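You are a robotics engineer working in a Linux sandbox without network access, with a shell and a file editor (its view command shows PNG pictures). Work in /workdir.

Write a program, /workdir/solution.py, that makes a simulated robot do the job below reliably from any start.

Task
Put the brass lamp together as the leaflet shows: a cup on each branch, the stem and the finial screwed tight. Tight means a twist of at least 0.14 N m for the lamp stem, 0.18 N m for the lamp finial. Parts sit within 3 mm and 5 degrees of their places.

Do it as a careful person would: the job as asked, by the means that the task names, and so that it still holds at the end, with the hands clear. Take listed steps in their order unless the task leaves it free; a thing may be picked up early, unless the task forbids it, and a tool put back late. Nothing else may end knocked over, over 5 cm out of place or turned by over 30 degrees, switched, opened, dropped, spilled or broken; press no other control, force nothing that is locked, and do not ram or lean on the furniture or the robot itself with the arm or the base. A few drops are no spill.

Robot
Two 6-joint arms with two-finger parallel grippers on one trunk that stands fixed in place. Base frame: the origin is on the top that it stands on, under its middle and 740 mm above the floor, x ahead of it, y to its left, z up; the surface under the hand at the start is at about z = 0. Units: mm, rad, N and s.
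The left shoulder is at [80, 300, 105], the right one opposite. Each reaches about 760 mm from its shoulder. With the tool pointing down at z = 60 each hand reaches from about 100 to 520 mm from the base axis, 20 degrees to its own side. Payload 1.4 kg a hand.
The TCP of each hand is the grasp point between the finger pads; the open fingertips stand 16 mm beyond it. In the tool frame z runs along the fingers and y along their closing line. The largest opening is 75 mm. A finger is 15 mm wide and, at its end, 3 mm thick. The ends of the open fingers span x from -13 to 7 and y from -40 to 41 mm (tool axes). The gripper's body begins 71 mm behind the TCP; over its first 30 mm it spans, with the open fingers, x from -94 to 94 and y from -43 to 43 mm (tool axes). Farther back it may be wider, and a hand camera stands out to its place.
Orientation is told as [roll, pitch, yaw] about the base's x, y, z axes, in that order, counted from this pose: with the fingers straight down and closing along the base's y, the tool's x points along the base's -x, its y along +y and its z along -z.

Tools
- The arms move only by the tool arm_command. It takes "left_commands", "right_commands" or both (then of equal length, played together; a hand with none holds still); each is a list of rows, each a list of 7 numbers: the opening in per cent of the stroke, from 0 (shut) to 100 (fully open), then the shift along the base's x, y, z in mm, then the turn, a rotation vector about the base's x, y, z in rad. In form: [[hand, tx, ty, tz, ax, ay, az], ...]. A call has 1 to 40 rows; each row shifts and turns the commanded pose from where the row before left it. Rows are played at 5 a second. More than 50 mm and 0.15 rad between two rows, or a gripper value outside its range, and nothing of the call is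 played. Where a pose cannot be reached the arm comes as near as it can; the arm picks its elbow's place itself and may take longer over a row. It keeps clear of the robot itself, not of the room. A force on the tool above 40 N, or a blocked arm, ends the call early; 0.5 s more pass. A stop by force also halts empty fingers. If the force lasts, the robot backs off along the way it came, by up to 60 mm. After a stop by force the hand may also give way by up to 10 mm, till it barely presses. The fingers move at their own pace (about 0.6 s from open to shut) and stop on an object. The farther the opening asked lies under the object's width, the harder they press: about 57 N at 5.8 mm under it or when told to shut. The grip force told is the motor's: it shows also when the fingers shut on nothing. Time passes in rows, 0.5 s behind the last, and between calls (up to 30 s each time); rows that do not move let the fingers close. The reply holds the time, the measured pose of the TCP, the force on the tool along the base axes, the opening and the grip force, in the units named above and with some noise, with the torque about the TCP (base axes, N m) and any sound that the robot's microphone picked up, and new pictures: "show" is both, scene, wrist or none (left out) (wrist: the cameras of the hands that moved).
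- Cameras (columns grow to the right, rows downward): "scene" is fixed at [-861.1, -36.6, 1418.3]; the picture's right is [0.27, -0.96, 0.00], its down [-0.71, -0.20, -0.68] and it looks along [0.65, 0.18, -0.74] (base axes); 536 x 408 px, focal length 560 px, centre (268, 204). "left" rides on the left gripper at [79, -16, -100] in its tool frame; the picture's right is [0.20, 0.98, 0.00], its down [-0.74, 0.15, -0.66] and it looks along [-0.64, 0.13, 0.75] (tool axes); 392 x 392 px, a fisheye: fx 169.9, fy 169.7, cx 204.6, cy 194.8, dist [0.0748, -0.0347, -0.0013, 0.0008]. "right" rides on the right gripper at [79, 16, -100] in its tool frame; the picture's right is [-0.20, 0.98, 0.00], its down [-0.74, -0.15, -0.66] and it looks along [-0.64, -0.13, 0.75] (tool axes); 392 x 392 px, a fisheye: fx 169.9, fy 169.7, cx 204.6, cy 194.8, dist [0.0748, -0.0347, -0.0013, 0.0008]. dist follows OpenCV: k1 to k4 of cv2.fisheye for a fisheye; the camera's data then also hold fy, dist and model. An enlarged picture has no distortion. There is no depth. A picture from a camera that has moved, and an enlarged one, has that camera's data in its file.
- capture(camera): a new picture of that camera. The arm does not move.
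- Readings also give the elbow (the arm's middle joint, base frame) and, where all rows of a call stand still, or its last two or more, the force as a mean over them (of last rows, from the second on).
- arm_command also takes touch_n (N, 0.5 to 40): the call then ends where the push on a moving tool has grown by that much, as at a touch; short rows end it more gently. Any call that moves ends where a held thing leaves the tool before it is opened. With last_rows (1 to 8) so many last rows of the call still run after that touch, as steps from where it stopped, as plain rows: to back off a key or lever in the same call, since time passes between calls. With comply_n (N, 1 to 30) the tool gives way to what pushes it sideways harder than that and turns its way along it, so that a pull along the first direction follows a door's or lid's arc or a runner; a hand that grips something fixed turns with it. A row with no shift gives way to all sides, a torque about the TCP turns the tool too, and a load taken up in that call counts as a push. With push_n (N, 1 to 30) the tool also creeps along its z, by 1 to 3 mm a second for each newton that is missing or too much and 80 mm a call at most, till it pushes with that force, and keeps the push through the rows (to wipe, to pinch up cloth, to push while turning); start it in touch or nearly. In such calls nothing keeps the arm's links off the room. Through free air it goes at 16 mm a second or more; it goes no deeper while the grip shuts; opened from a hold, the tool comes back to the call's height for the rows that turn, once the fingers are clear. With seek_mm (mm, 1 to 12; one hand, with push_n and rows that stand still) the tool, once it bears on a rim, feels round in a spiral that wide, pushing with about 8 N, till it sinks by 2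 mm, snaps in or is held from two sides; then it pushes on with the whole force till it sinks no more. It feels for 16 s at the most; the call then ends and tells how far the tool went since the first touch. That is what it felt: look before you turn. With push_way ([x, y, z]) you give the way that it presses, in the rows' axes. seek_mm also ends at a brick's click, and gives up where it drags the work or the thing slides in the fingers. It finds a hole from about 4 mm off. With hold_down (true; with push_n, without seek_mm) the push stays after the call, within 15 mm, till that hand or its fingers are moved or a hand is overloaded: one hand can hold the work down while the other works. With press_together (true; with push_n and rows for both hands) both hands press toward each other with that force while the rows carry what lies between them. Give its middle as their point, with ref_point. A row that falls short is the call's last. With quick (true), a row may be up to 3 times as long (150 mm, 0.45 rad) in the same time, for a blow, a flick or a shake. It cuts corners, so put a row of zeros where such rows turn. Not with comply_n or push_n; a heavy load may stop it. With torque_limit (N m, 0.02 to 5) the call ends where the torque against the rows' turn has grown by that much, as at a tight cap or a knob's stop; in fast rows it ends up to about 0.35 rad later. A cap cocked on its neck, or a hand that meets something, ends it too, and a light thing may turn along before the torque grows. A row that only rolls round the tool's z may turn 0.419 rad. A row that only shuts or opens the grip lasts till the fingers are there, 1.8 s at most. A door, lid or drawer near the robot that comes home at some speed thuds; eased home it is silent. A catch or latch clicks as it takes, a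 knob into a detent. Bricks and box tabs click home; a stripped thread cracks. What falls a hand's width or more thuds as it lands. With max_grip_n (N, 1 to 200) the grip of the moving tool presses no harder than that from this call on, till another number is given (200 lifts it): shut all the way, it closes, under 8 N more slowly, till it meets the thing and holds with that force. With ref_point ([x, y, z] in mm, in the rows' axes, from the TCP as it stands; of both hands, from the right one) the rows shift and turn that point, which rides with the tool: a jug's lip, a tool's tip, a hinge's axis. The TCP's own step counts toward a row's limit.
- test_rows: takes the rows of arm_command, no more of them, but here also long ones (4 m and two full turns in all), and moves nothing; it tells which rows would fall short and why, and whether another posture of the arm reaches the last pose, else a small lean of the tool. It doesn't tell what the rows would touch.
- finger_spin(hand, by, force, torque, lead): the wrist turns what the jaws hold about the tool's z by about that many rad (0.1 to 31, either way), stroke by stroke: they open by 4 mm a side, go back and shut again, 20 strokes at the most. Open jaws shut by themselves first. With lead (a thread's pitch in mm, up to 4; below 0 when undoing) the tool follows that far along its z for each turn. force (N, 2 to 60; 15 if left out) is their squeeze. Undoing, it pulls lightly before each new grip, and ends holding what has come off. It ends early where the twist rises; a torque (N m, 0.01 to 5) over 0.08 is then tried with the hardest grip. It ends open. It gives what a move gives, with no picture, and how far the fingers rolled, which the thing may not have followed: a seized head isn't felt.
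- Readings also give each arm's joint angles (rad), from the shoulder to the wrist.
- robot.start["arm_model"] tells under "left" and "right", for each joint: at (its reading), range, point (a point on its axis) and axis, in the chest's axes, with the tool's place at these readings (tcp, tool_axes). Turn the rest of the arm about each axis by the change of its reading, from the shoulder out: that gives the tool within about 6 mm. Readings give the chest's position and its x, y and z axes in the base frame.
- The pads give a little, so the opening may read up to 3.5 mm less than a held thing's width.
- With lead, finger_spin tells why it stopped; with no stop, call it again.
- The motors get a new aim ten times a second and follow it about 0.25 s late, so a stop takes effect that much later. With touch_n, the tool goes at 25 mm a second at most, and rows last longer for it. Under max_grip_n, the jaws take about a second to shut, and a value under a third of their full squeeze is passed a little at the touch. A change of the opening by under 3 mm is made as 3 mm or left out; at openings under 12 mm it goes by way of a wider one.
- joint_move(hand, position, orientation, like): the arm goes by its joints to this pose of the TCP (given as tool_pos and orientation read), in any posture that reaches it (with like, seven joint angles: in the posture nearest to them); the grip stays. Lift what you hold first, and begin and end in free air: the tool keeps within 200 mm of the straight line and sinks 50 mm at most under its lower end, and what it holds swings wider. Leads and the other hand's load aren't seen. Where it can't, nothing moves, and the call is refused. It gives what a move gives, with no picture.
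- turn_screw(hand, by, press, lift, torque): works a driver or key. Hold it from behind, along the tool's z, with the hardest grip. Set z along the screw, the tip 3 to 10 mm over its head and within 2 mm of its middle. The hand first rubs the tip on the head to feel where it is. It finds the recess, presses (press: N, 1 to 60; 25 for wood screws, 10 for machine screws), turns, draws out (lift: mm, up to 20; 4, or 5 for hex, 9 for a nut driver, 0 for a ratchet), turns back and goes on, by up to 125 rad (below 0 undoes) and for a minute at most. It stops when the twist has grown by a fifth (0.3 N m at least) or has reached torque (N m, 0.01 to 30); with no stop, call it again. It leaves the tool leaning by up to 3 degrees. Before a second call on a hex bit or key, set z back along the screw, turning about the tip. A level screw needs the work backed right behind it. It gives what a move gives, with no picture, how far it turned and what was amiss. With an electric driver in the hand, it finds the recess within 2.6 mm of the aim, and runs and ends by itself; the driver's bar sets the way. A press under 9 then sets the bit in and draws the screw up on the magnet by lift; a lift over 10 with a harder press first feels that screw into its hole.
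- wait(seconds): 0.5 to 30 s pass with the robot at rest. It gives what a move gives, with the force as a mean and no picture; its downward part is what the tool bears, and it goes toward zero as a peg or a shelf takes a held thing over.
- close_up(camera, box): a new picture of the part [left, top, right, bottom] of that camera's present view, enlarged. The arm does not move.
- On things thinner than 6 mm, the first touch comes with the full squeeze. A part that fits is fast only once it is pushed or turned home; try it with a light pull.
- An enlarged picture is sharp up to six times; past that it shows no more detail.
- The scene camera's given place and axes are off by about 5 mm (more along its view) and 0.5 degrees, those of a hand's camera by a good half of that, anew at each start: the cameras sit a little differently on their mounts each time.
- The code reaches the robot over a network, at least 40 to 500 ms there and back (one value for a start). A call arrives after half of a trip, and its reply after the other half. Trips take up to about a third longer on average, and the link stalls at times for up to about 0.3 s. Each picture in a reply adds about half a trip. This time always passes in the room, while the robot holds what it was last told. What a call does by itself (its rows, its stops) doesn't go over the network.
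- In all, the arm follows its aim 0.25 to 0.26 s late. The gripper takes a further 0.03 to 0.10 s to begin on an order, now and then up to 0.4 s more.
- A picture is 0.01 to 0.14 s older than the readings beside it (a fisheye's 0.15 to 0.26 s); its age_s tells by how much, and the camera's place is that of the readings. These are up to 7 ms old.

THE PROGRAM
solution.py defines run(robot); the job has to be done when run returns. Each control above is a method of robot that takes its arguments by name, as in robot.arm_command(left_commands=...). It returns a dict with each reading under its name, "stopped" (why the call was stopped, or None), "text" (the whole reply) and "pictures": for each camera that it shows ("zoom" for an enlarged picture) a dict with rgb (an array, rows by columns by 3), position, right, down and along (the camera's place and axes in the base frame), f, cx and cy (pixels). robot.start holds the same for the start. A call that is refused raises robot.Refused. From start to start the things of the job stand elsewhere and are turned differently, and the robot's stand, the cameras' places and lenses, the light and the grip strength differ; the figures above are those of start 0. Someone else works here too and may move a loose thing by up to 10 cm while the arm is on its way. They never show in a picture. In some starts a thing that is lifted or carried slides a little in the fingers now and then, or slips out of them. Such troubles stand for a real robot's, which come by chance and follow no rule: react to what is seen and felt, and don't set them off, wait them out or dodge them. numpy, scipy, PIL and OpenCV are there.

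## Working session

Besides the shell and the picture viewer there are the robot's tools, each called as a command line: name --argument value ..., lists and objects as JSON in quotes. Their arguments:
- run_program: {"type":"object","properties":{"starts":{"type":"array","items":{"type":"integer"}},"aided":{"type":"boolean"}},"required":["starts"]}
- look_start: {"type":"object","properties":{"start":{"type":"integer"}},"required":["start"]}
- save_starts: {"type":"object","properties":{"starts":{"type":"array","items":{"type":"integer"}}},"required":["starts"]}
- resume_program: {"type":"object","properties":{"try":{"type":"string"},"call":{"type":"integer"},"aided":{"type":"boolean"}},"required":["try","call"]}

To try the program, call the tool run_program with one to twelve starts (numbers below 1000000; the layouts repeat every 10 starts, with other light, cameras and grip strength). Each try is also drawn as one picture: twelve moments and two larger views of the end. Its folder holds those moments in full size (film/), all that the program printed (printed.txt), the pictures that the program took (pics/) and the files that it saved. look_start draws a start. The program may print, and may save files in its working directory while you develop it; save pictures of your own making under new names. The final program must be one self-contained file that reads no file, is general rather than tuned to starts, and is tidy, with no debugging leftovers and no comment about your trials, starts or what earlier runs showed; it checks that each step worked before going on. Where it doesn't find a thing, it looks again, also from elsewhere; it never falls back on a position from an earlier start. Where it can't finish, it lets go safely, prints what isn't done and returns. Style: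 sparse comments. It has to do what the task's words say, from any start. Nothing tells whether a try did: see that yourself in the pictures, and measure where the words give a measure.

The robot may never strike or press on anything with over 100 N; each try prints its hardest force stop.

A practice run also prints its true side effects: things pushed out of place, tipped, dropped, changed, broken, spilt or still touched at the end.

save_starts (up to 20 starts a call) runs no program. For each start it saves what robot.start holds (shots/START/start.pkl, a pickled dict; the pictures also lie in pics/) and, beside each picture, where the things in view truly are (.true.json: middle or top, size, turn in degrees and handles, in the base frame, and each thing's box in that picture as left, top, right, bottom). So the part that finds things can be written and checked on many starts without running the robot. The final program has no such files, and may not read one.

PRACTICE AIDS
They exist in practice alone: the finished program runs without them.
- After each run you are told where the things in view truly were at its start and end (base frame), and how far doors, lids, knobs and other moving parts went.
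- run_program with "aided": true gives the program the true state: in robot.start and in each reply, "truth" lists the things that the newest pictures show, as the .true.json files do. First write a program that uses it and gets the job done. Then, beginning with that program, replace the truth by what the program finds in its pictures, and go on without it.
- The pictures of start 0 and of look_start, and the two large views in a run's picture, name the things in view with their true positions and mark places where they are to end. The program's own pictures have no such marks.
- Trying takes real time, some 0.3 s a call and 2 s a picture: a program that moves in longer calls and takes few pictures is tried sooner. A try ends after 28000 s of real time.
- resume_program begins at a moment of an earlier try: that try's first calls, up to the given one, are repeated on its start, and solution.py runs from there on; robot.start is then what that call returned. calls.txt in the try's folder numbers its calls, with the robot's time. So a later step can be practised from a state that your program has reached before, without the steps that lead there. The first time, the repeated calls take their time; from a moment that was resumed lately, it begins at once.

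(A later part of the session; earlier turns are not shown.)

```bash
cd /workdir; cat src/j_handle.py src/k_plan.py
```

```text
# ---------------------------------------------------------------- picking up and fitting

class Seat:
    """Where a part goes: on host at local, entered from depth above; a thread bites at the height bite."""

    def __init__(self, kind, host, local, depth=0., bite=0.):
        self.kind, self.host, self.local, self.depth, self.bite = kind, host, local, depth, bite
        self.part, self.done = None, False

    @property
    def T(self):
        return self.host.T @ self.local

    def offset(self, thing):
        """A part's sideways offset, its height and its tilt (with its turn, for a branch)."""
        D = inv(self.T) @ thing.T
        return norm(D[:2, 3]), D[2, 3], norm(rotvec(D)) if self.kind == 'branch' else angle(D[:3, 2], EZ)

    def holds(self, thing, height=0.):
        aside, above, tilt = self.offset(thing)
        return aside < 2.5 and -2.5 < above < height + 2 and tilt < 4.5 * DEG


def sight(world, arm, thing):
    """Looks for a thing where it should be, then a little farther round."""
    if world.look(arm, thing)[0]:
        return True
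    thing.loosen(thing.freedom(4, 7))
    arm.loosen(8)
    return world.look(arm, thing)[0] or world.look(None, thing)[0]


def approach(world, arm, thing, tool, opening):
    """Brings the open fingers round a thing; the tool's pose follows what is seen on the way."""
    planned, relative = thing.T, inv(thing.T) @ tool
    arm.opening, world.attempt = opening, tool
    far = arm.joints(np.array([backed(tool, 70), backed(tool, 50)]))
    stages = (70, 30, 12) if leeway(far).min() > .04 and Space(world, arm).clearance(far, opening).min() > 8 else (30, 12)
    travel(world, arm, arm.joints(backed(tool, stages[0])))
    for distance in stages:
        if distance != stages[0]:
            must(arm.glide(backed(thing.T @ relative, distance), rest=1))
        if not (sight(world, arm, thing) if distance == stages[0] else world.look(arm, thing)[0] or sight(world, arm, thing)):
            if not thing.seat:
                world.forget(thing)
            raise Trouble(f'the {thing.kind} is not where it was')
        if thing.moved_from(planned) > 7:
            world.attempt = None
            raise Trouble(f'the {thing.kind} has moved')
    must(arm.glide(thing.T @ relative, mm=4))
    world.look(arm, thing)
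    settle(arm, thing.T @ relative, .8, 3)


def pick(world, leg, thing):
    arm, stop, g = leg.arm, leg.first, leg.g
    approach(world, arm, thing, stop.tools[g, leg.i], stop.opening(g, leg.i))
    if not arm.shut(stop.grasps.width[g]):
        arm.open(max(stop.opening(g, leg.i), arm.width + 6))
        arm.glide(backed(arm.T, 30))
        thing.loosen(thing.freedom(3, 5))
        raise Trouble(f'missed the {thing.kind}')
    askew = stop.skew[leg.i] / DEG
    thing.reset(arm, inv(stop.grasps.G[g]), spread(1.2 + .12 * askew, 2 + .25 * askew))
    thing.moves += 1
    arm.hold(thing)
    must(arm.glide(*[raised(arm.T, stop.rise * k / 4) for k in range(1, 5)], mm=6.5, rest=1))
    check_hold(world, arm, False)
    trace('in hand', untwist(stop.grasps.G[g] @ thing.local) / [1, 1, 1, DEG, DEG, DEG], arm.width, arm.force)


def check_hold(world, arm, strict=True, shaken=False):
    """Sees how the held thing sits in the fingers now; it may have slid on the pads or swung between them."""
    thing, seen = arm.held, False
    if not arm.still_holds():
        raise Trouble(f'lost the {thing.kind}')
    for mm, degrees in ((.4, 1.5), (3, 9), (6, 24))[shaken:]:
        A = adjoint(inv(thing.local) @ shift(3, 0, 9))
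        if not seen:
            thing.loosen(A @ spread(mm * np.array([1, .3, 1]), degrees * np.array([.35, 1, .35])) @ A.T)
            seen = mm > 1 and world.look(None, thing, least=.5)[0]
            seen = world.look(arm, thing)[0] or seen
    if strict and not seen:
        raise Trouble(f'cannot see how the {thing.kind} is held')


def over(T, arm, near):
    """The tool's pose that holds the thing at the pose T, a round one spun so that the tool is like near."""
    thing = arm.held
    if thing.kind != 'branch':
        R = T[:3, :3].T @ near[:3, :3] @ thing.local[:3, :3]
        T = T @ pose(rz(np.arctan2(R[1, 0] - R[0, 1], R[0, 0] + R[1, 1])))
    return T @ inv(thing.local)


def bring(world, arm, seat, near):
    """Carries the held thing to just above its seat; returns the tool's pose by the thing's height."""
    def goal(height):
        return over(raised(seat.T, height), arm, near)

    def usable(*heights):
        q = arm.joints(np.array([goal(h) for h in heights]))
        if leeway(q).min() < .01 or Space(world, arm).clearance(q, arm.width + 8).min() < .5:
            raise Trouble(f'the {arm.held.kind} cannot be set down as it is held')

    world.attempt = near
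    usable(0, seat.depth + 16)
    travel(world, arm, arm.joints(goal(seat.depth + 16)))
    check_hold(world, arm, seat.host is not world.table)
    usable(0, seat.depth + 16)
    return goal


def line_up(world, arm, seat, goal):
    thing, host = arm.held, seat.host
    mouth = apply(seat.T, 22 * np.r_[np.eye(3), -np.eye(3)] + [0, 0, seat.depth])
    world.foot.loosen(world.foot.freedom(.3, .3))
    if not (world.look(arm, host)[0] | world.look(None, host)[0]):
        before = world.foot.T
        world.foot.loosen(world.foot.freedom(4, 4))
        if not (follow_foot(world) | world.look(arm, host)[0]) or norm(world.foot.T[:3, 3] - before[:3, 3]) > 12:
            raise Trouble(f'cannot see where the {thing.kind} goes')
    for height in (6, 3):
        settle(arm, goal(seat.depth + height), .8, 2)
        points = np.vstack([mouth, apply(thing.T, thing.shape.hull)])
        view = world.enlarge(None, points)
        afar = world.study(None, view, thing)
        world.study(None, view, host)
        if not world.look(arm, thing, host, points=points)[0] or afar.count > 120 and afar.quality < .3:
            check_hold(world, arm, shaken=True)
    settle(arm, goal(seat.depth + 2), .45)
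    trace('lined up', np.round(seat.offset(thing), 2))


def work_down(arm, seat, goal, height):
    """Lowers the held thing to a height; where it catches, it is eased round in small circles."""
    for radius in (0, 1.2, 2.2, 3.2):
        T = goal(height - 1.7 - .7 * radius)
        way = [shift(radius * np.cos(a), radius * np.sin(a)) @ T for a in np.arange(20 if radius else 0) * np.pi / 5]
        must(arm.glide(*way, T, mm=1.5 if height > seat.depth - 10 else 3, trust=0, rest=2))
        trace('lowered', height, radius, np.round(seat.offset(arm.held), 2), arm.force, arm.torque)
        aside, above, _ = seat.offset(arm.held)
        if aside > 4.5 or above < height + 1.3 and (radius or seat.depth - height > 3):
            return aside < 4.5
    return False


def let_go(arm, away=30):
    arm.open(arm.width + PLAY - 2)
    arm.hold(None)
    if arm.glide(backed(arm.T, away), rest=1):
        arm.glide(raised(arm.T, 12), rest=1)


def insert(world, arm, seat, near):
    """Fits the held thing on its seat, lets go and sees that it sits there."""
    thing, goal = arm.held, bring(world, arm, seat, near)
    heights = [h for h in seat.depth - np.array([4, 8, 13, 24, 37, 50]) if h > seat.bite + 2] + [seat.bite]
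    for _ in range(2):
        line_up(world, arm, seat, goal)
        if all(work_down(arm, seat, goal, height) for height in heights):
            break
        must(arm.glide(raised(arm.T, 1), goal(seat.depth + 14), mm=3, rest=1))
        arm.loosen(6)
        check_hold(world, arm, shaken=True)
    else:
        raise Trouble(f'the {thing.kind} does not go home')
    spun = inv(seat.T) @ thing.T
    thing.reset(seat.host, seat.local @ pose(rz(heading(spun[:3, 0]) * (thing.kind != 'branch')), (0, 0, seat.bite)),
                spread((.5, .5, 1.5), (1, 1, 1)))
    thing.seat, seat.part = seat, thing
    let_go(arm)
    seen = sight(world, arm, thing)
    trace('placed', thing.kind, seen, np.round(seat.offset(thing), 2))
    if not seen:
        world.forget(thing)
        raise Trouble(f'the {thing.kind} did not stay on')
    world.look(None, thing)
    if not seat.holds(thing, seat.bite):
        thing.seat = seat.part = None
        raise Trouble(f'the {thing.kind} does not sit right')


def put_down(world, arm, T, near):
    thing, seat = arm.held, Seat(arm.held.kind, world.table, T)
    goal = bring(world, arm, seat, near)
    settle(arm, goal(5), .8, 2)
    world.look(arm, thing)
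    must(arm.glide(goal(-1.5), mm=1.5, trust=0, rest=2))
    thing.propped = False
    thing.reset(None, goal(0) @ thing.local, spread(.1, .1))
    thing.loosen(thing.freedom(1.5, 3))
    let_go(arm)
    if all(abs(T[2, 2] - rest[2, 2]) > .02 for rest in RESTS[thing.kind]) or not sight(world, arm, thing):
        world.forget(thing)


def stroke_grasp(world, arm, thing):
    """The grasp that can be swung farthest round a thing: its score, the tool's first pose, the width and the arc."""
    stop = Stop(Space(world, arm, [thing, world.other(arm)]), GRASPS[thing.kind], thing.seat.T, 4)
    hope = stop.grasps.merit + .8 * np.minimum((stop.hope > -np.inf).sum(1), 14)
    best = (-np.inf, None, 0, 0)
    for g in np.argsort(-hope)[:60]:
        if hope[g] <= best[0]:
            break
        free = [stop.hope[g, s] > -np.inf and stop.gap(g, s) > 3.5 for s in range(36)]
        n, s = max((next((n for n in range(14) if not free[s - n]), 14), s) for s in range(36))
        if n > 3 and stop.grasps.merit[g] + .8 * n > best[0]:
            best = (stop.grasps.merit[g] + .8 * n, stop.tools[g, s], stop.grasps.width[g], (n - 1) * 10 * DEG)
    return best


def screw(world, arm, thing, tool, width, arc):
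    """Turns a thing down its thread, stroke by stroke, until it twice stops the hand with the full twist."""
    seat, opening, stops = thing.seat, width + PLAY - 2, 0
    limit = TIGHT[thing.kind] + .08
    make_room(world, arm, thing.middle)
    start = inv(seat.T) @ tool
    approach(world, arm, thing, raised(tool, seat.offset(thing)[1]), opening)

    def turned(a, down=0.):
        return seat.T @ pose(rz(-a), (0, 0, max(seat.offset(thing)[1], 0) - down)) @ start

    for _ in range(int((seat.bite / PITCH + 3) * 2 * np.pi / arc)):
        settle(arm, turned(0), .6, 2)
        if not arm.shut(width):
            raise Trouble(f'missed the {thing.kind}')
        angles = np.linspace(0, arc, int(arc / (.04 if stops else .09)) + 2)[1:]
        before = arm.torque[2]
        stopped = arm.glide(*[turned(a, .4 + .3 * a) for a in angles], rad=.12, trust=0, rest=1, torque_limit=limit)
        went = np.clip(-heading((inv(seat.T) @ arm.T @ inv(start))[:3, 0]), 0, arc)
        trace('stroke', round(went / DEG), stopped, before, arm.torque, arm.width, np.round(seat.offset(thing), 2))
        arm.open(opening)
        thing.nudge(np.array([0, 0, -min(PITCH * went / (2 * np.pi), max(seat.offset(thing)[1], 0)), 0, 0, 0]))
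        thing.loosen(spread((.1, .1, .3), .2))
        world.foot.loosen(world.foot.freedom(*((1.5, 2) if stopped else (.4, .4))))
        world.look(None, thing, world.foot)
        world.look(arm, thing)
        stops = stops + 1 if stopped and 'torque' in stopped and (went < .5 or not stops) else 0
        if stops >= 2 and seat.holds(thing, -.7):
            let_go(arm)
            return
        if stops > 3:
            break
        must(arm.glide(*[turned(a) for a in np.linspace(went, 0, int(went / .13) + 2)[1:]], mm=12, rad=.14, rest=1))
    let_go(arm)
    raise Trouble(f'the {thing.kind} does not get tight')
# ---------------------------------------------------------------- what to do with a part

def finished_lamp(world):
    """Points on the parts that are not yet on the lamp, at their places."""
    return [apply(T, SURFACE[kind][::3]) for kind, T in lamp_poses(world.foot.T)]


def spots(world, thing, arms):
    """Free places on the table that suit these arms, the best first."""
    grid = np.stack(np.meshgrid(np.arange(60, 640, 20.), np.arange(-600, 600, 20.), [0.]), -1).reshape(-1, 3)
    taken = [apply(t.T, SURFACE[t.kind][::7]) for t in world.things if t is not thing]
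    taken = np.vstack(taken + world.props + finished_lamp(world) + [MAST[:, :3]] + [a.base.T[:3, 3] + beads(-100 * EY, 100 * EY, 20)[:, :3] for a in world.arms.values()])
    room = np.minimum(cKDTree(taken[:, :2]).query(grid[:, :2])[0], world.margin(grid)) - thing.shape.radius
    score = np.minimum(room, 70) - sum(.25 * np.maximum(np.abs(norm(grid - arm.base.T[:3, 3] * [1, 1, 0]) - 330) - 50, 0) for arm in arms)
    chosen = []
    for k in np.argsort(-score):
        if room[k] > 15 and all(norm(grid[k] - p) > 70 for p in chosen) and len(chosen) < 6:
            chosen.append(grid[k])
    return chosen


def lying_at(kind, spot, ways):
    """Poses of a part at rest on a spot."""
    for rest in RESTS[kind][:ways]:
        for a in range(0, 360, 30) if kind == 'branch' or abs(rest[2, 2]) < .9 else [0]:
            yield pose(rz(a * DEG), spot) @ rest


def tipping_at(kind, spot):
    """Poses over a spot from which an upturned part falls onto its side or upright."""
    for drop in (0, 15, 30):
        for tilt in dict(cup=(100, 110), dish=(45, 70)).get(kind, ()):
            for a in range(0, 360, 30):
                R, shape = rz(a * DEG) @ ry(tilt * DEG), SHAPES[kind]
                yield pose(R, spot + np.r_[-(R @ shape.middle)[:2], drop - (shape.hull @ R[2]).min()])


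def dropping_at(arm, spot):
    """Poses over a spot, as low as can be, in which a hand may let go of what it holds."""
    hand = hand_balls(arm.width + PLAY, arm.mount[:3, 3])
    for pitch in np.arange(0, 70, 15) * DEG:
        for roll in np.arange(-90, 91, 30) * DEG:
            tool = pose(rz(heading(spot - arm.base.T[:3, 3])) @ ry(-pitch) @ rz(roll) @ DOWN)
            T, balls = tool @ arm.held.local, moved(tool, hand)
            lowest = min(apply(T, arm.held.shape.hull)[:, 2].min(), (balls[:, 2] - balls[:, 3]).min() - 4)
            yield shift(*spot[:2] - apply(T, arm.held.shape.middle)[:2], -lowest) @ T


class Options:
    """The carries that are open to a thing, from where it is now."""

    def __init__(self, world, thing):
        self.world, self.thing, self.grasps = world, thing, GRASPS[thing.kind]
        self.holder = thing.parent if thing.parent in world.arms.values() else None
        self.spaces = {arm: Space(world, arm, [thing, world.other(arm)]) for arm in world.arms.values()}
        if self.holder:
            self.here = {self.holder: InHand(self.holder)}
        else:
            self.here = {arm: Stop(space, self.grasps, thing.T, thing.lift, True) for arm, space in self.spaces.items()}
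            self.here = {arm: stop for arm, stop in self.here.items() if stop.feasible()}

    def toll(self, arm):
        return 0 if arm.calibrated else 7

    def to(self, T, rise, least=-20.):
        """The best carry to the pose T."""
        legs = [Leg(stop, Stop(self.spaces[arm], stop.grasps, T, rise), least + self.toll(arm)) for arm, stop in self.here.items()]
        return max(filter(None, legs), key=lambda leg: leg.score - self.toll(leg.arm), default=None)

    def by_table(self, seats, least):
        """The best carry to a spot from which the thing can go on to a seat later."""
        world, kind, best = self.world, self.thing.kind, None
        later = {arm: Space(world, arm, [self.thing, world.other(arm)], finished_lamp(world)[:5 if kind == 'branch' else None])
                 for arm in self.spaces}
        for arm in sorted(self.spaces, key=lambda a: norm(a.base.T[:3, 3] - world.foot.middle)):
            ends = [Stop(self.spaces[arm], self.grasps, seat.T, seat.depth + 16) for seat in seats]
            for giver in sorted(self.here, key=lambda a: a is not arm):
                for spot in spots(world, self.thing, {arm, giver}):
                    for T in lying_at(kind, spot, 2 if kind in ('stem', 'finial') else 1):
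                        start = Stop(later[arm], self.grasps, T, 25)
                        onward = max(Leg(start, end, least + self.toll(arm)).score for end in ends) - self.toll(arm)
                        leg = self.to(T, 16, least - 8) if onward > least + .1 else None
                        if leg:
                            best, least = leg, min(onward, leg.score + 8 - self.toll(leg.arm))
                    if best and least > 12:
                        return best
        return best

    def nearer(self):
        """Any carry that leaves the thing in a handier place, as upright as can be."""
        world, thing = self.world, self.thing
        fitter = min(world.arms.values(), key=lambda a: norm(a.base.T[:3, 3] - world.focus))
        places = [spot for arm in self.here for arms in ({arm, fitter}, {arm}) for spot in spots(world, thing, arms)[:2]]
        poses = [T for spot in np.unique(places, axis=0) for T in lying_at(thing.kind, spot, 3)]
        if thing.T[2, 2] < -.7 or self.holder:
            poses += [T for spot in places[-2:] for T in tipping_at(thing.kind, spot)]
        rank = [-round(T[2, 2], 1) + .03 * apply(T, thing.shape.hull)[:, 2].min() + .01 * world.rng.random() for T in poses]
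        poses = [poses[k] for k in np.argsort(rank)]
        if self.holder:
            drops = [T for spot in places[-2:] for T in dropping_at(self.holder, spot)]
            poses += sorted(drops, key=lambda T: apply(T, thing.shape.hull)[:, 2].min() - 5 * T[2, 2])
        return next(filter(None, (self.to(T, 16) for T in poses)), None)


def carry(world, thing, leg, seat=None):
    """Takes a thing to its seat or, without one, to the table."""
    arm, near = leg.arm, leg.second.tools[leg.g, leg.j]
    trace('carry', arm.side, thing.kind, thing.middle.round(), 'to', leg.second.T[:3, 3].round(), bool(seat), round(leg.score, 1), leg.first.grasps.width[leg.g])
    if prepare(world, arm):
        return
    make_room(world, arm, thing.middle, near[:3, 3])
    if not arm.held:
        pick(world, leg, thing)
    if seat:
        insert(world, arm, seat, near)
    else:
        put_down(world, arm, leg.second.T, near)


def rake_stroke(world, arm, thing):
    """The tool's poses for the stroke of the shut fingers that catches a thing best, or None."""
    space, points = Space(world, arm, [thing, world.other(arm)]), apply(thing.T, SURFACE[thing.kind])
    centre = points.mean(0) * [1, 1, 0]
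    line = pose(rz(heading(centre - arm.base.T[:3, 3])), centre)
    points, out = apply(inv(line), points), line[:3, 0]
    points = points[np.abs(points[:, 1]) < 16]
    fingers = hand_balls(0, arm.mount[:3, 3])[:2 * len(FINGER)] - [5, 0, 16, 0]
    fingers, places, strokes = fingers[fingers[:, 2] > -40], np.arange(points[:, 0].min(), points[:, 0].max() + 28, 3), []
    for tilt in np.arange(36, 84, 3) * DEG:
        for roll in np.arange(-105, 106, 15) * DEG:
            R = ry(-tilt) @ rz(roll) @ DOWN
            balls = moved(pose(R), fingers)
            k, n = np.nonzero(np.abs(balls[:, 1:2] - points[:, 1]) < balls[:, 3:] + .8)
            room = (balls[k, 3] + .8) ** 2 - (balls[k, 1] - points[n, 1]) ** 2 - (balls[k, 0] - points[n, 0] + places[:, None]) ** 2
            resting_on = np.where(room > 0, np.sqrt(np.abs(room)) + points[n, 2] - balls[k, 2], 0).max(1, initial=0)
            hand = moved(pose(R, -R @ [5, 0, 16]), hand_balls(0, arm.mount[:3, 3]))
            height = np.maximum(resting_on - 3, 4 - (hand[:, 2] - hand[:, 3]).min())
            catch = np.maximum.accumulate(resting_on) - height
            tools = line @ np.array([pose(R, [x, 0, z] - R @ [5, 0, 16]) for x, z in zip(places, height)])
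            ok = (catch > 3.5) & (leeway(arm.joints(tools, 0)) > -.1)
            strokes += zip((np.minimum(catch, 14) - .05 * places - 2 * np.maximum(resting_on - height, 0) / 3)[ok], tools[ok])
    strokes.sort(key=lambda stroke: -stroke[0])
    tools = np.array([T for _, T in strokes]).reshape(-1, 4, 4)
    for T in tools[leeway(arm.joints(tools, 2)) > .02][:200]:
        way = np.array([raised(T, 28)] + [shift(*-d * out) @ T for d in (0, 25, 50, 75)])
        q = arm.joints(way, 2)
        if leeway(q).min() > .02 and space.clearance(q, 0).min() > 4:
            trace('rake', T, next(s for s, S in strokes if (S == T).all()))
            return way


def rake(world, thing):
    """Draws a thing that is too far off for a pinch toward the robot."""
    arm = min(world.arms.values(), key=lambda a: norm(a.base.T[:3, 3] - thing.middle))
    if prepare(world, arm):
        return
    way, before = rake_stroke(world, arm, thing), thing.T
    if way is None:
        thing.moves += 1
        raise Trouble(f'the {thing.kind} is out of reach')
    make_room(world, arm, thing.middle)
    arm.opening = 0
    travel(world, arm, arm.joints(way[0], 2))
    if sight(world, arm, thing):
        if thing.moved_from(before) > 4:
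            return
        way = shift(*thing.middle - apply(before, thing.shape.middle)) @ way
        arm.glide(way[1], mm=3, trust=0, rest=2)
        arm.glide(*way[2:], mm=3, trust=0, rest=3)
        arm.glide(raised(way[-1], 45), rest=3)
    world.forget(thing)
    search(world, [thing.kind])
```

```bash
cd /workdir; cat src/l_find.py
```

```text
# ---------------------------------------------------------------- finding things

COUNTS = dict(foot=1, branch=5, cup=5, stem=1, dish=1, spacer=1, bowl=1, finial=1, rack=1, can=1)
YAWS = dict(foot=np.arange(0, 72, 12), branch=np.arange(0, 360, 7.5), stem=np.arange(0, 360, 7.5), rack=np.arange(0, 360, 5))


def colours(view):
    """Masks of the brass, the wood and the table in a picture."""
    level = np.log(cv2.GaussianBlur(view.rgb.astype(np.float32), (0, 0), 1) + 10)
    red, yellow = level[..., 0] - level[..., 1], level[..., 1] - level[..., 2]
    glint = (level[..., 0] > 5.5) & (yellow > .15)
    brass = ((yellow > .5) | glint) & (red > -.03)
    dull = ~brass & (red > .22) & (yellow > -.15)
    hue = cv2.GaussianBlur(yellow - .4 * red, (0, 0), 1.5)
    wood = dull & (hue > np.percentile(np.r_[hue[dull], -.1], 30) + .09)
    return brass, wood, dull & ~wood


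def morph(mask, how, size):
    return cv2.morphologyEx(mask.astype(np.uint8), how, cv2.getStructuringElement(cv2.MORPH_ELLIPSE, (size, size))) > 0


def on_level(view, camera, pixels, z):
    """Where the rays of these pixels meet the height z."""
    rays = view.rays(pixels) @ camera[:3, :3].T
    return camera[:3, 3] + rays * (z - camera[2, 3]) / np.minimum(rays[..., 2:], -.02)


def covered(world, view, camera, things):
    """The pixels that the robot, the leaflet or these things take up."""
    mask, back = np.zeros((view.h, view.w), np.uint8), inv(camera)
    solids = [apply(t.T, t.shape.faces) for t in things] + ([apply(world.leaflet.T, LEAFLET.faces)] if world.leaflet else [])
    for face in apply(back, np.concatenate(solids + [np.zeros((0, 3, 3))])):
        if face[:, 2].min() > 10:
            cv2.fillConvexPoly(mask, np.clip(view.project(face), -9999, 9999).round().astype(np.int32), 1)
    balls = moved(back, np.vstack([arm.balls(arm.q, arm.width) for arm in world.arms.values()] + [MAST]))
    balls = balls[(balls[:, 2] > balls[:, 3] + 25)]
    robot = np.zeros_like(mask)
    for u, r in zip(np.clip(view.project(balls[:, :3]), -9999, 9999), view.f * balls[:, 3] / balls[:, 2]):
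        cv2.circle(robot, tuple(u.round().astype(int)), int(r), 1, -1)
    return mask > 0, robot > 0


def find_leaflet(world):
    """Finds the leaning leaflet by its bright outline."""
    view, camera = world.view, world.camera.T
    _, robot = covered(world, view, camera, [])
    grey = cv2.morphologyEx(view.rgb.min(2), cv2.MORPH_CLOSE, np.ones((5, 5), np.uint8))
    shade = np.where(robot, np.nan, np.log(cv2.GaussianBlur(grey.astype(np.float32), (0, 0), .7) + 10))
    up, steps = unit(LEAN), np.linspace(.07, .93, 7)
    rim = [(420 * (s - .5) * EY + end * LEAN, out) for s in steps for end, out in ((0, -up), (1, up))]
    rim += [(210 * side * EY + s * LEAN, side * EY) for s in steps for side in (-1, 1)]
    rim, out = np.array(rim).transpose(1, 0, 2)
    most = np.where(out[:, 2] < 0, 1., .4)
    best = np.array([500., 0, 0])
    for spans, step, turn, band in (((15, 22, 15), 22, 5, 20), ((5, 5, 4), 8, 2, 10), ((4, 4, 4), 2.5, .6, 5)):
        grid = best + np.stack(np.meshgrid(*[np.arange(-n, n + 1) for n in spans]), -1).reshape(-1, 3) * [step, step, turn * DEG]
        scores = np.zeros(len(grid))
        for a in np.unique(grid[:, 2]):
            which = grid[:, 2] == a
            points = np.array([rim - band * out, rim + band * out]) @ rz(a).T + grid[which, None, None] * [1, 1, 0]
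            u = view.project(apply(inv(camera), points)).reshape(which.sum(), -1, 2).astype(np.float32)
            seen = cv2.remap(shade, u, None, cv2.INTER_NEAREST, borderValue=np.nan).reshape(-1, 2, len(rim))
            scores[which] = np.nan_to_num(np.clip(seen[:, 0] - seen[:, 1], -most, most), nan=.04).mean(1)
        best = grid[np.argmax(scores)]
    T = pose(rz(best[2]), best * [1, 1, 0])
    trace('leaflet', best / [1, 1, DEG], scores.max())
    if scores.max() < .12:
        return False
    world.leaflet = Frame(world.belief, None, T, spread((30, 30, .1), (.1, .1, 3)))
    world.belief.measure(world.camera, world.leaflet, inv(camera) @ T, np.linalg.inv(spread((3, 3, 50), (5, 5, 1))))
    return True


def find_table(world):
    """The table's outline by its colour, and the wall at its edge behind the leaflet."""
    count, labels, stats, _ = cv2.connectedComponentsWithStats(morph(colours(world.view)[2], cv2.MORPH_OPEN, 5).astype(np.uint8))
    pixels = np.argwhere(np.isin(labels, [k for k in range(1, count) if stats[k, 4] > 250]))[:, ::-1]
    ground = on_level(world.view, world.camera.T, pixels, 0)[:, :2]
    hull = ConvexHull(np.vstack([ground[norm(ground) < 1500], 50 * SPINS[:, :2, 0]]))
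    world.edges = hull.equations
    if world.leaflet:
        T = world.leaflet.T
        back = -(world.edges[:, :2] @ T[:2, 3] + world.edges[:, 2])
        length = norm(np.diff(hull.points[hull.simplices], axis=1)[:, 0]) * (world.edges[:, :2] @ T[:2, 0] > .98) * (back > 120) * (back < 320)
        k = np.argmax(length)
        wall = pose(rz(heading(world.edges[k])), T[:3, 3]) @ shift(back[k]) if length[k] > 250 else T @ shift(LEAN[0] + 20)
        world.wall = Frame(world.belief, world.leaflet, inv(T) @ wall, spread(0, 0))


def guesses(view, camera, blob, ground, kinds):
    """Poses of parts whose outline covers a blob and spares the bare ground, the best first."""
    centre = np.argwhere(blob).mean(0)[::-1]
    back, found = inv(camera), []
    scale = min(apply(back, on_level(view, camera, centre, 15))[2] / view.f / (3. if 'rack' in kinds else 1.6), 1)
    blob, ground = (cv2.resize(m.astype(np.float32), None, fx=scale, fy=scale, interpolation=cv2.INTER_AREA) for m in (blob, ground))
    rows, columns = np.nonzero(blob > .3)
    low, high = np.array([columns.min(), rows.min()]), np.array([columns.max(), rows.max()]) + 1
    pad = 170
    inside, around = np.pad(1.15 * blob - .85 * ground - .15, pad, constant_values=-.15), np.pad(-blob, pad)
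    for kind in kinds:
        for way, rest in enumerate(RESTS[kind]):
            height = apply(rest, SHAPES[kind].middle)[2]
            spot = on_level(view, camera, centre, height) * [1, 1, 0]
            for yaw in YAWS.get(kind, np.arange(0, 360, 15)) if kind in ('foot', 'branch', 'rack') or abs(rest[2, 2]) < .9 else [0]:
                T = pose(rz(yaw * DEG), spot) @ rest
                u = (view.project(apply(back @ T, SURFACE[kind])) + .5) * scale - .5
                corner = u.min(0).round().astype(int) - 3
                u = (u - corner).round().astype(int)
                if u.max() > 2 * pad - 10:
                    continue
                shape = np.zeros(u.max(0)[::-1] + 4, np.uint8)
                shape[u[:, 1], u[:, 0]] = 1
                shape = cv2.morphologyEx(shape, cv2.MORPH_CLOSE, np.ones((2, 2), np.uint8)).astype(np.float32)
                area, size = shape.sum(), np.array(shape.shape[::-1])
                if not .3 < blob.sum() / area < 12:
                    break
                ring = cv2.dilate(shape, np.ones((5, 5), np.uint8)) - shape
                a = np.maximum(np.minimum(low, high - size) - 5 + pad, 0)
                b = np.maximum(high, low + size) + 5 + pad
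                score = sum(cv2.matchTemplate(image[a[1]:b[1], a[0]:b[0]], kernel / kernel.sum(), cv2.TM_CCORR)
                            for image, kernel in ((inside, shape), (around, ring)))
                _, top, _, at = cv2.minMaxLoc(score)
                place = on_level(view, camera, centre + (a - pad + at - corner) / scale, height) * [1, 1, 0]
                found.append((top + .25 * min(area / blob.sum(), 1), kind, way, yaw, shift(*place - spot) @ T))
    chosen = []
    for guess in sorted(found, key=lambda g: -g[0]):
        alike = [c for c in chosen if c[1] == guess[1]]
        if len(alike) < 6 and (guess[1] == 'foot' or not any(c[2] == guess[2] and abs(wrap((c[3] - guess[3]) * DEG)) < .25 for c in alike)):
            chosen.append(guess)
    return [c for c in chosen[:11] if c[0] > max(chosen[0][0] - .3, .25)]


def identify(world, arm, view, blob, ground, kinds):
    """Adds the thing that explains a blob best, if any does."""
    camera = (arm or world).camera
    back, fits = inv(camera.T), []
    others = [(t.shape, back @ t.T) for t in world.things]
    others.append((Balls(np.vstack([a.balls(a.q, a.width) for a in world.arms.values()] + [MAST])), back))

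    def tried(score, kind, way, T, propped=False):
        sight = np.r_[inv(back @ T)[:3, 3], 0, 0, 0]
        cov = about(SHAPES[kind], T, spread(4, 8) if propped else spread((3, 3, .5), (1, 1, 5))) + np.outer(sight, sight) * .01 ** 2
        found = fit(view, SHAPES[kind], back @ T, cov, others, 1, False)
        flat = pose(rz(rotvec((camera.T @ found.T)[:3, :3] @ T[:3, :3].T)[2])) @ T
        middle = apply(flat, SHAPES[kind].middle)
        flat = shift(*on_level(view, camera.T, view.project(apply(found.T, SHAPES[kind].middle)), middle[2]) - middle) @ flat
        merit = found.quality + .3 * score - .1 * propped - .08 * (way > 0 and kind not in ('stem', 'finial'))
        fits.append((merit, found, score, kind, way, flat, propped))
        return flat

    for score, kind, way, _, T in guesses(view, camera.T, blob, ground, kinds):
        tried(score, kind, way, T)
    for _, found, score, kind, way, T, _ in sorted(fits, key=lambda f: -f[0])[:3]:
        if found.quality < .6 and kind in JOINTS:
            tried(score, kind, way, tried(score, kind, way, T, True))
    most = max([f[1].quality * f[1].count for f in fits] + [1])
    fits = sorted([(f[0] + .15 * (f[1].quality * f[1].count / most - 1), *f[1:]) for f in fits], key=lambda f: -f[0])
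    trace('identify', world, arm, view, fits)
    if not fits or fits[0][0] < .62:
        return None
    merit, found, _, kind, _, flat, propped = fits[0]
    thing = Thing(world.belief, kind, camera.T @ found.T if propped else flat, spread(.15, .25))
    rack = [t for t in world.things if t.kind == 'rack']
    thing.propped = propped or any((np.abs(apply(inv(t.T) @ thing.T, SURFACE[kind])[:, :2]) < [108, 58]).all(1).any() for t in rack)
    thing.loosen(about(thing.shape, thing.T, spread((25, 25, 10 * thing.propped), (6 * thing.propped, 6 * thing.propped, 8))))
    world.belief.measure(camera, thing, found.T, np.linalg.inv(spread(1 + .008 * norm(found.T[:3, 3]), 4)))
    world.things.append(thing)
    thing.trust = merit
    world.study(arm, view, thing)
    return thing


def unexplained(world, arm, view):
    """Blobs of wood or brass on the table that no known thing accounts for: (mask, bare ground, kinds)."""
    camera = (arm or world).camera.T
    brass, wood, table = colours(view)
    known, robot = covered(world, view, camera, [t for t in world.things if t.kind != 'rack'])
    grain = norm(on_level(view, camera, np.array([view.w, view.h]) / 2, 0) - camera[:3, 3]) / view.f
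    size = int(np.clip(4 / grain, 1, 9)) * 2 + 1
    known = morph(known, cv2.MORPH_DILATE, size)
    brass = morph(brass, cv2.MORPH_CLOSE, size) & ~known
    jobs = [(brass, (wood | table) & ~brass, [k for k in COUNTS if k != 'rack'], 110)]
    if not any(t.kind == 'rack' for t in world.things):
        plank = morph(morph(wood & ~morph(brass | known, cv2.MORPH_DILATE, size), cv2.MORPH_OPEN, size), cv2.MORPH_CLOSE, 4 * size + 1)
        jobs.insert(0, (plank, table & ~plank, ['rack'], 4000))
    blobs = []
    for mask, ground, kinds, least in jobs:
        count, labels, stats, centres = cv2.connectedComponentsWithStats(mask.astype(np.uint8))
        for k in 1 + np.argsort(-stats[1:, 4]):
            place, blob = on_level(view, camera, centres[k], 15), labels == k
            if stats[k, 4] * (norm(place - camera[:3, 3]) / view.f) ** 2 > least and norm(place) < 1150:
                if ground[morph(blob, cv2.MORPH_DILATE, 2 * size + 1) & ~blob].mean() > .2:
                    blobs.append((blob, ground, kinds))
    return blobs


def scan(world, arm, view):
    """Identifies what a picture shows that is not known yet, each blob in a close-up of its own."""
    camera, done = (arm or world).camera, []
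    for _ in range(25):
        places = [(on_level(view, camera.T, np.argwhere(b)[::7, ::-1], 10), kinds) for b, _, kinds in unexplained(world, arm, view)]
        places = [(p, kinds) for p, kinds in places if all(norm(p.mean(0) - d) > 10 for d in done)]
        if not places:
            break
        points, kinds = places[0]
        done.append(points.mean(0))
        close = world.enlarge(arm, np.vstack([points + 18 * step for step in (EX, -EX, EY, -EY)]))
        u = close.project(apply(inv(camera.T), points)).astype(int)
        u = u[close.inside(u)]
        blobs = [b for b in unexplained(world, arm, close) if b[2] == kinds and b[0][u[:, 1], u[:, 0]].sum() > .15 * len(u)]
        if blobs:
            identify(world, arm, close, *blobs[0])
    for kind, count in COUNTS.items():
        for thing in sorted((t for t in world.things if t.kind == kind), key=lambda t: -t.trust - 9 * bool(t.parent))[count:]:
            world.things.remove(thing)


def scan_scene(world, kinds=COUNTS):
    for x in np.linspace(0, .62, 3):
        for y in np.linspace(0, .62, 3):
            box = np.array([x, y, x + .38, y + .38]) * np.tile([world.view.w, world.view.h], 2)
            if missing(world, kinds):
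                scan(world, None, View(world.robot.close_up(camera='scene', box=box.tolist())['pictures']['zoom']))


def scan_round(world, arm, place):
    ring = place * [1, 1, 0] + 150 * SPINS[::3, :3, 0]
    scan(world, arm, world.enlarge(arm, ring, 0))


def missing(world, kinds):
    return [kind for kind in kinds if sum(t.kind == kind for t in world.things) < COUNTS[kind]]


def search(world, kinds):
    """Looks for missing things: where one was last seen, with the scene camera, then all over with the hands."""
    ready = [arm for arm in world.arms.values() if arm.calibrated and not arm.held]
    near = world.focus if world.last_seen is None else world.last_seen
    for arm in ready:
        if norm(arm.T[:3, 3] - near) < 200:
            scan_round(world, arm, near)
    scan_scene(world, kinds)
    grid = np.stack(np.meshgrid(np.arange(-100, 850, 170.), np.arange(-700, 800, 170.), [10.]), -1).reshape(-1, 3)
    grid = grid[world.margin(grid) > -120]
    places = [near * [1, 1, 0]] * 2 + sorted(grid, key=lambda p: norm(p - near))
    for n, place in enumerate(places):
        if not missing(world, kinds):
            return True
        arm = min(world.arms.values(), key=lambda a: norm(a.base.T[:3, 3] - place) - 330 * a.calibrated)
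        if 130 < norm(arm.base.T[:2, 3] - place[:2]) < 800 and not arm.held:
            make_room(world, arm, place)
            q = viewpoints(world, arm, place, (260, 440), 25 if arm.calibrated else 45, 100 if norm(place - world.focus) < 400 else 205)
            steep = arm.frames(q)[:, 6, 2, :3] @ arm.mount[:3, 2]
            if go_to_any(world, arm, q[np.argsort(2 * steep + .3 * norm(q - arm.q) * (n != 1))]):
                scan_round(world, arm, place)
                if n % 6 == 1:
                    scan_scene(world, kinds)
    return not missing(world, kinds)


def inspect(world, thing, least=.42):
    """Tells whether the scene camera or, from up to two sides, a hand's camera sees a thing."""
    if world.look(None, thing, least=least + .1)[0]:
        return True
    for arm in [a for a in world.arms.values() if a.calibrated and not a.held and norm(a.base.T[:3, 3] - thing.middle) < 650][:1]:
        make_room(world, arm, thing.middle)
        for far in (0, 1):
            q = viewpoints(world, arm, thing.middle, (170, 300), 25, 80)
            if go_to_any(world, arm, q[np.argsort(np.abs(norm(q - arm.q) - far))]) and world.look(arm, thing, least=least)[0]:
                return True
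    return False


def follow_foot(world):
    """Finds the foot anew with the scene camera, in case it has been pushed; its parts ride along."""
    foot, before = world.foot, world.belief.P.copy()
    for mm, degrees in ((1, 1), (8, 6), (45, 12)):
        foot.loosen(foot.freedom(mm, degrees))
        if world.look(None, foot, least=.5)[0]:
            return world.look(None, foot)[0]
    world.belief.P = before
    return False


def review(world):
    """Checks that there is brass wherever a part should be; drops those that are gone and looks for them."""
    view = world.view = View(world.robot.capture(camera='scene')['pictures']['scene'])
    brass = morph(colours(view)[0], cv2.MORPH_DILATE, 3)
    robot, gone = morph(covered(world, view, world.camera.T, [])[1], cv2.MORPH_DILATE, 7), []
    for thing in [t for t in world.things if t.kind not in ('rack', 'can') and t not in world.held]:
        u = view.project(apply(inv(world.camera.T) @ thing.T, SURFACE[thing.kind])).round().astype(int)
        x, y = u[view.inside(u)].T
        shown = brass[y, x][~robot[y, x]]
        if len(shown) > .6 * len(u) and shown.mean() < (.7 if thing.kind == 'foot' else .4):
            trace('doubt', thing.kind, thing.middle.round(), shown.mean())
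            bears = any(seat.part for seat in thing.seats.values())
            if thing.seat or thing is world.foot:
                follow_foot(world)
            thing.loosen(thing.freedom(*((.3, .5) if thing.seat else (3, 4))))
            if not (inspect(world, thing) if thing.seat else world.look(None, thing)[0]) and not bears:
                world.forget(thing)
                gone.append(thing.kind)
    scan_scene(world, gone)


def found_on(world, seat):
    """Tells whether a part that was lost has come to rest on this seat."""
    thing = Thing(world.belief, seat.kind, seat.T, spread(0, 0))
    thing.reset(seat.host, seat.local @ shift(z=seat.bite), spread((.5, .5, 1.5), 1))
    world.things.append(thing)
    if inspect(world, thing, .52) and seat.holds(thing, seat.bite):
        thing.seat, seat.part = seat, thing
    else:
        world.things.remove(thing)
    return bool(seat.part)


def survey(world):
    """Lifts the hands out of the scene camera's view and finds the things."""
    for arm in world.arms.values():
        arm.play(arm.course([np.r_[arm.q[0], FOLDED[0]]]), rest=1)
    for again in range(3):
        world.view = View(world.robot.capture(camera='scene')['pictures']['scene'])
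        world.leaflet or find_leaflet(world)
        world.wall or find_table(world)
        if not again:
            park(world, world.arms['left'])
        scan_scene(world)
        if world.leaflet and world.foot:
            break
        park(world, world.arms['left' if again else 'right'], .6)
```

```bash
cd /workdir; cat src/m_main.py; ls dev
```

```text
# ---------------------------------------------------------------- the job

TIGHT = dict(stem=.14, finial=.18)
PITCH = 1.25
# kind: its host, its poses on the host, the depth of the fit, the height where a thread bites
JOINTS = dict(
    branch=('foot', [pose(rz(k * 72 * DEG)) @ shift(30, 0, 87) for k in range(5)], 20, 0),
    cup=('branch', [shift(76.3, 0, 37.1)], 12.1, 0),
    stem=('foot', [shift(z=109)], 10, 3.4),
    dish=('stem', [shift(z=75.7)], 63.1, 0),
    spacer=('stem', [shift(z=85.7)], 53.1, 0),
    bowl=('stem', [shift(z=107.7)], 31.1, 0),
    finial=('stem', [shift(z=129.8)], 9, 6.8),
)


def lamp_poses(foot):
    poses = [('foot', foot)]
    for kind, (host, places, _, _) in JOINTS.items():
        poses += [(kind, T @ place) for name, T in list(poses) if name == host for place in places]
    return poses[1:]


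def seats_of(world, kind):
    host, places, depth, bite = JOINTS[kind]
    hosts = [t for t in world.things if t.kind == host and (t.seat or t is world.foot)]
    return [t.seats.setdefault((kind, k), Seat(kind, t, place, depth, bite)) for t in hosts for k, place in enumerate(places)]


def loose(world, kind):
    return [t for t in world.things if t.kind == kind and not t.seat]


def advance(world, kind, seats):
    """Makes the next carry toward filling these empty seats."""
    things = world.held or loose(world, kind)
    options = [Options(world, thing) for thing in things]
    if things[0].kind != kind or world.held and world.setbacks > 1:
        return relocate(world, options[0])
    legs = [[o.to(seat.T, seat.depth + 16) for seat in seats] for o in options]
    scores = np.array([[leg.score - o.toll(leg.arm) if leg else -30 for leg in row] for o, row in zip(options, legs)])
    i, j = max(zip(*linear_sum_assignment(np.clip(scores, 0, 20) + .01 * scores, maximize=True)), key=lambda pair: scores[pair])
    trace('scores', scores.round().tolist())
    if scores[i, j] < 16 - 10 * things[i].moves:
        i = max(range(len(things)), key=lambda k: bool(options[k].here) + .001 * scores[k].max() - .1 * things[k].moves)
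        j = np.argmax(scores[i])
        detour = options[i].by_table(seats, max(scores[i, j] + 4, -10))
        if detour:
            return carry(world, things[i], detour)
    if legs[i][j]:
        return carry(world, things[i], legs[i][j], seats[j])
    relocate(world, options[i])


def relocate(world, options):
    if not options.here:
        return rake(world, options.thing)
    leg = options.nearer()
    if not leg:
        raise Trouble(f'no place for the {options.thing.kind}')
    carry(world, options.thing, leg)


def hemmed_in(world):
    """The loose things that no hand could take once the lamp has grown."""
    lamp = finished_lamp(world)
    for thing in [t for kind in JOINTS for t in loose(world, kind)]:
        others = [t for t in world.things if t.kind in JOINTS and not t.seat] + list(world.arms.values())
        stops = (Stop(Space(world, arm, others, lamp[:5 if thing.kind == 'branch' else None]), GRASPS[thing.kind], thing.T, 25, True)
                 for arm in world.arms.values())
        thing.handy = thing.handy or thing.moves > 0 or any(stop.feasible(-3) for stop in stops)
    found = [t for kind in JOINTS for t in loose(world, kind) if not t.handy]
    return sorted(found, key=lambda t: norm(t.middle[:2] - world.foot.middle[:2]))


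def clear_round_foot(world):
    """Moves one thing that the lamp would hem in; tells whether there was one."""
    for thing in world.held or hemmed_in(world):
        options = Options(world, thing)
        seats = [Seat(thing.kind, world.table, T, JOINTS[kind][2]) for kind, T in lamp_poses(world.foot.T) if kind == thing.kind]
        leg = options.by_table(seats[:2], -10)
        if leg:
            carry(world, thing, leg)
        else:
            relocate(world, options)
        return True
    return False


def tighten(world, seat):
    thing = seat.part
    choices = [(stroke_grasp(world, arm, thing), arm) for arm in world.arms.values()]
    (score, *grasp), arm = max(choices, key=lambda c: c[0][0] + 7 * c[1].calibrated)
    if score == -np.inf:
        raise Trouble(f'no hand can turn the {thing.kind}')
    if not prepare(world, arm):
        screw(world, arm, thing, *grasp)
        seat.done = True


def regain(world, kind, seats):
    """Looks for a missing part, on the table and on these empty seats."""
    near = [seat for seat in seats if world.last_seen is not None and norm(seat.T[:2, 3] - world.last_seen[:2]) < 50]
    found = any(found_on(world, seat) for seat in near) or search(world, [kind]) or any(found_on(world, seat) for seat in seats)
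    world.last_seen = None
    if not found:
        world.setbacks += 3
        raise Trouble(f'a {kind} is not to be found')


def next_step(world):
    """Does the next thing that the lamp lacks; tells whether there was one."""
    for kind in JOINTS:
        seats = seats_of(world, kind)
        empty = [seat for seat in seats if not seat.part]
        if len(loose(world, kind)) < len(empty) and (world.last_seen is not None or not loose(world, kind)):
            regain(world, kind, empty)
            return True
        if empty:
            advance(world, kind, empty)
            return True
        if kind in TIGHT and not seats[0].done:
            tighten(world, seats[0])
            return True
    return False


def recover(world):
    """Takes stock after a step has failed, and opens hands that hold nothing."""
    reply = world.robot.wait(seconds=1.5)
    for arm in world.arms.values():
        arm.note(reply)
        if arm.held and not arm.still_holds():
            world.forget(arm.held)
            world.attempt = None
            arm.hold(None)
        if not arm.held and (arm.opening == 0 or abs(arm.width - arm.opening) > 4):
            arm.open(arm.width + PLAY)
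        if arm.held:
            way = np.array([raised(arm.T, height) for height in range(0, 96, 6)])
            q = arm.joints(way)
            way, q = way[leeway(q) > 0], q[leeway(q) > 0]
            if len(q) and (k := np.argmax(Space(world, arm).clearance(q, arm.width, cargo_of(arm.held, arm.held.local)) > 9)):
                arm.glide(*way[:k + 1], mm=4, rest=1)
    if world.attempt is not None:
        world.failed = world.failed[-7:] + [world.attempt]


def keep_at(world, step, most):
    """Repeats a step until it has nothing left to do, or fails time after time."""
    world.setbacks = 0
    for _ in range(most):
        world.attempt = None
        try:
            review(world)
            if not (world.foot or search(world, ['foot'])):
                return
            if not step(world):
                return
            world.setbacks = 0
        except (Trouble, world.robot.Refused) as trouble:
            print('Trouble:', trouble)
            recover(world)
            world.setbacks += 1
            if world.setbacks > 9:
                return


def get_ready(world):
    """Calibrates the arm that is nearer to the foot; tells whether that was due."""
    return prepare(world, min(world.arms.values(), key=lambda a: norm(a.base.T[:3, 3] - world.foot.middle)))


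def withdraw(world):
    """Sets down what is still held and folds both arms away."""
    for arm in world.arms.values():
        for _ in range(3):
            try:
                if arm.held:
                    relocate(world, Options(world, arm.held))
            except Trouble:
                recover(world)
        if arm.held:
            space, cargo = Space(world, arm), cargo_of(arm.held, arm.held.local)
            way = np.array([raised(arm.T, -d) for d in np.arange(0, arm.T[2, 3], 4)])
            arm.glide(*way[:max(1, np.argmin(np.r_[space.clearance(arm.joints(way), arm.width, cargo) > 2, False]))], mm=4)
            world.forget(arm.held)
            let_go(arm)
        park(world, arm)


def lacking(world):
    notes = []
    for kind in JOINTS:
        seats = seats_of(world, kind)
        count = sum(bool(seat.part) for seat in seats)
        if count < COUNTS[kind]:
            notes.append(f'{COUNTS[kind] - count} x {kind} not fitted')
        elif kind in TIGHT and not seats[0].done:
            notes.append(f'{kind} not tight')
    return notes


def assemble(world):
    keep_at(world, next_step, 110)
    withdraw(world)
    if not lacking(world):
        keep_at(world, next_step, 20)
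        withdraw(world)


def run(robot):
    world = World(robot)
    survey(world)
    keep_at(world, get_ready, 4)
    if world.foot:
        search(world, list(JOINTS))
        keep_at(world, clear_round_foot, 20)
        assemble(world)
    notes = lacking(world)
    print('Not done: ' + ', '.join(notes) + '.' if notes else 'The lamp is assembled.')
__pycache__
batch.py
build.py
cal0.pkl
cal0.py
cal1.py
cal2.py
cal3.py
conv.py
data.py
dry.py
e1.py
ex.py
exp.py
geo0.pkl
geo0.py
geo1.py
geo2.py
grect.py
harness.py
kin.py
kin0.py
layout0.json
layout1.json
layout2.json
layout3.json
layout4.json
layout5.json
layout6.json
layout7.json
layout8.json
layout9.json
lib.py
mont.py
mos.py
ortho.py
plot.py
reach.py
rect.py
selfc.py
selfd.py
show.py
sim.py
sl.py
sol_full.py
src_bak1
src_bak2
src_bak3
sub.py
t.py
t_.py
tr.sh
```

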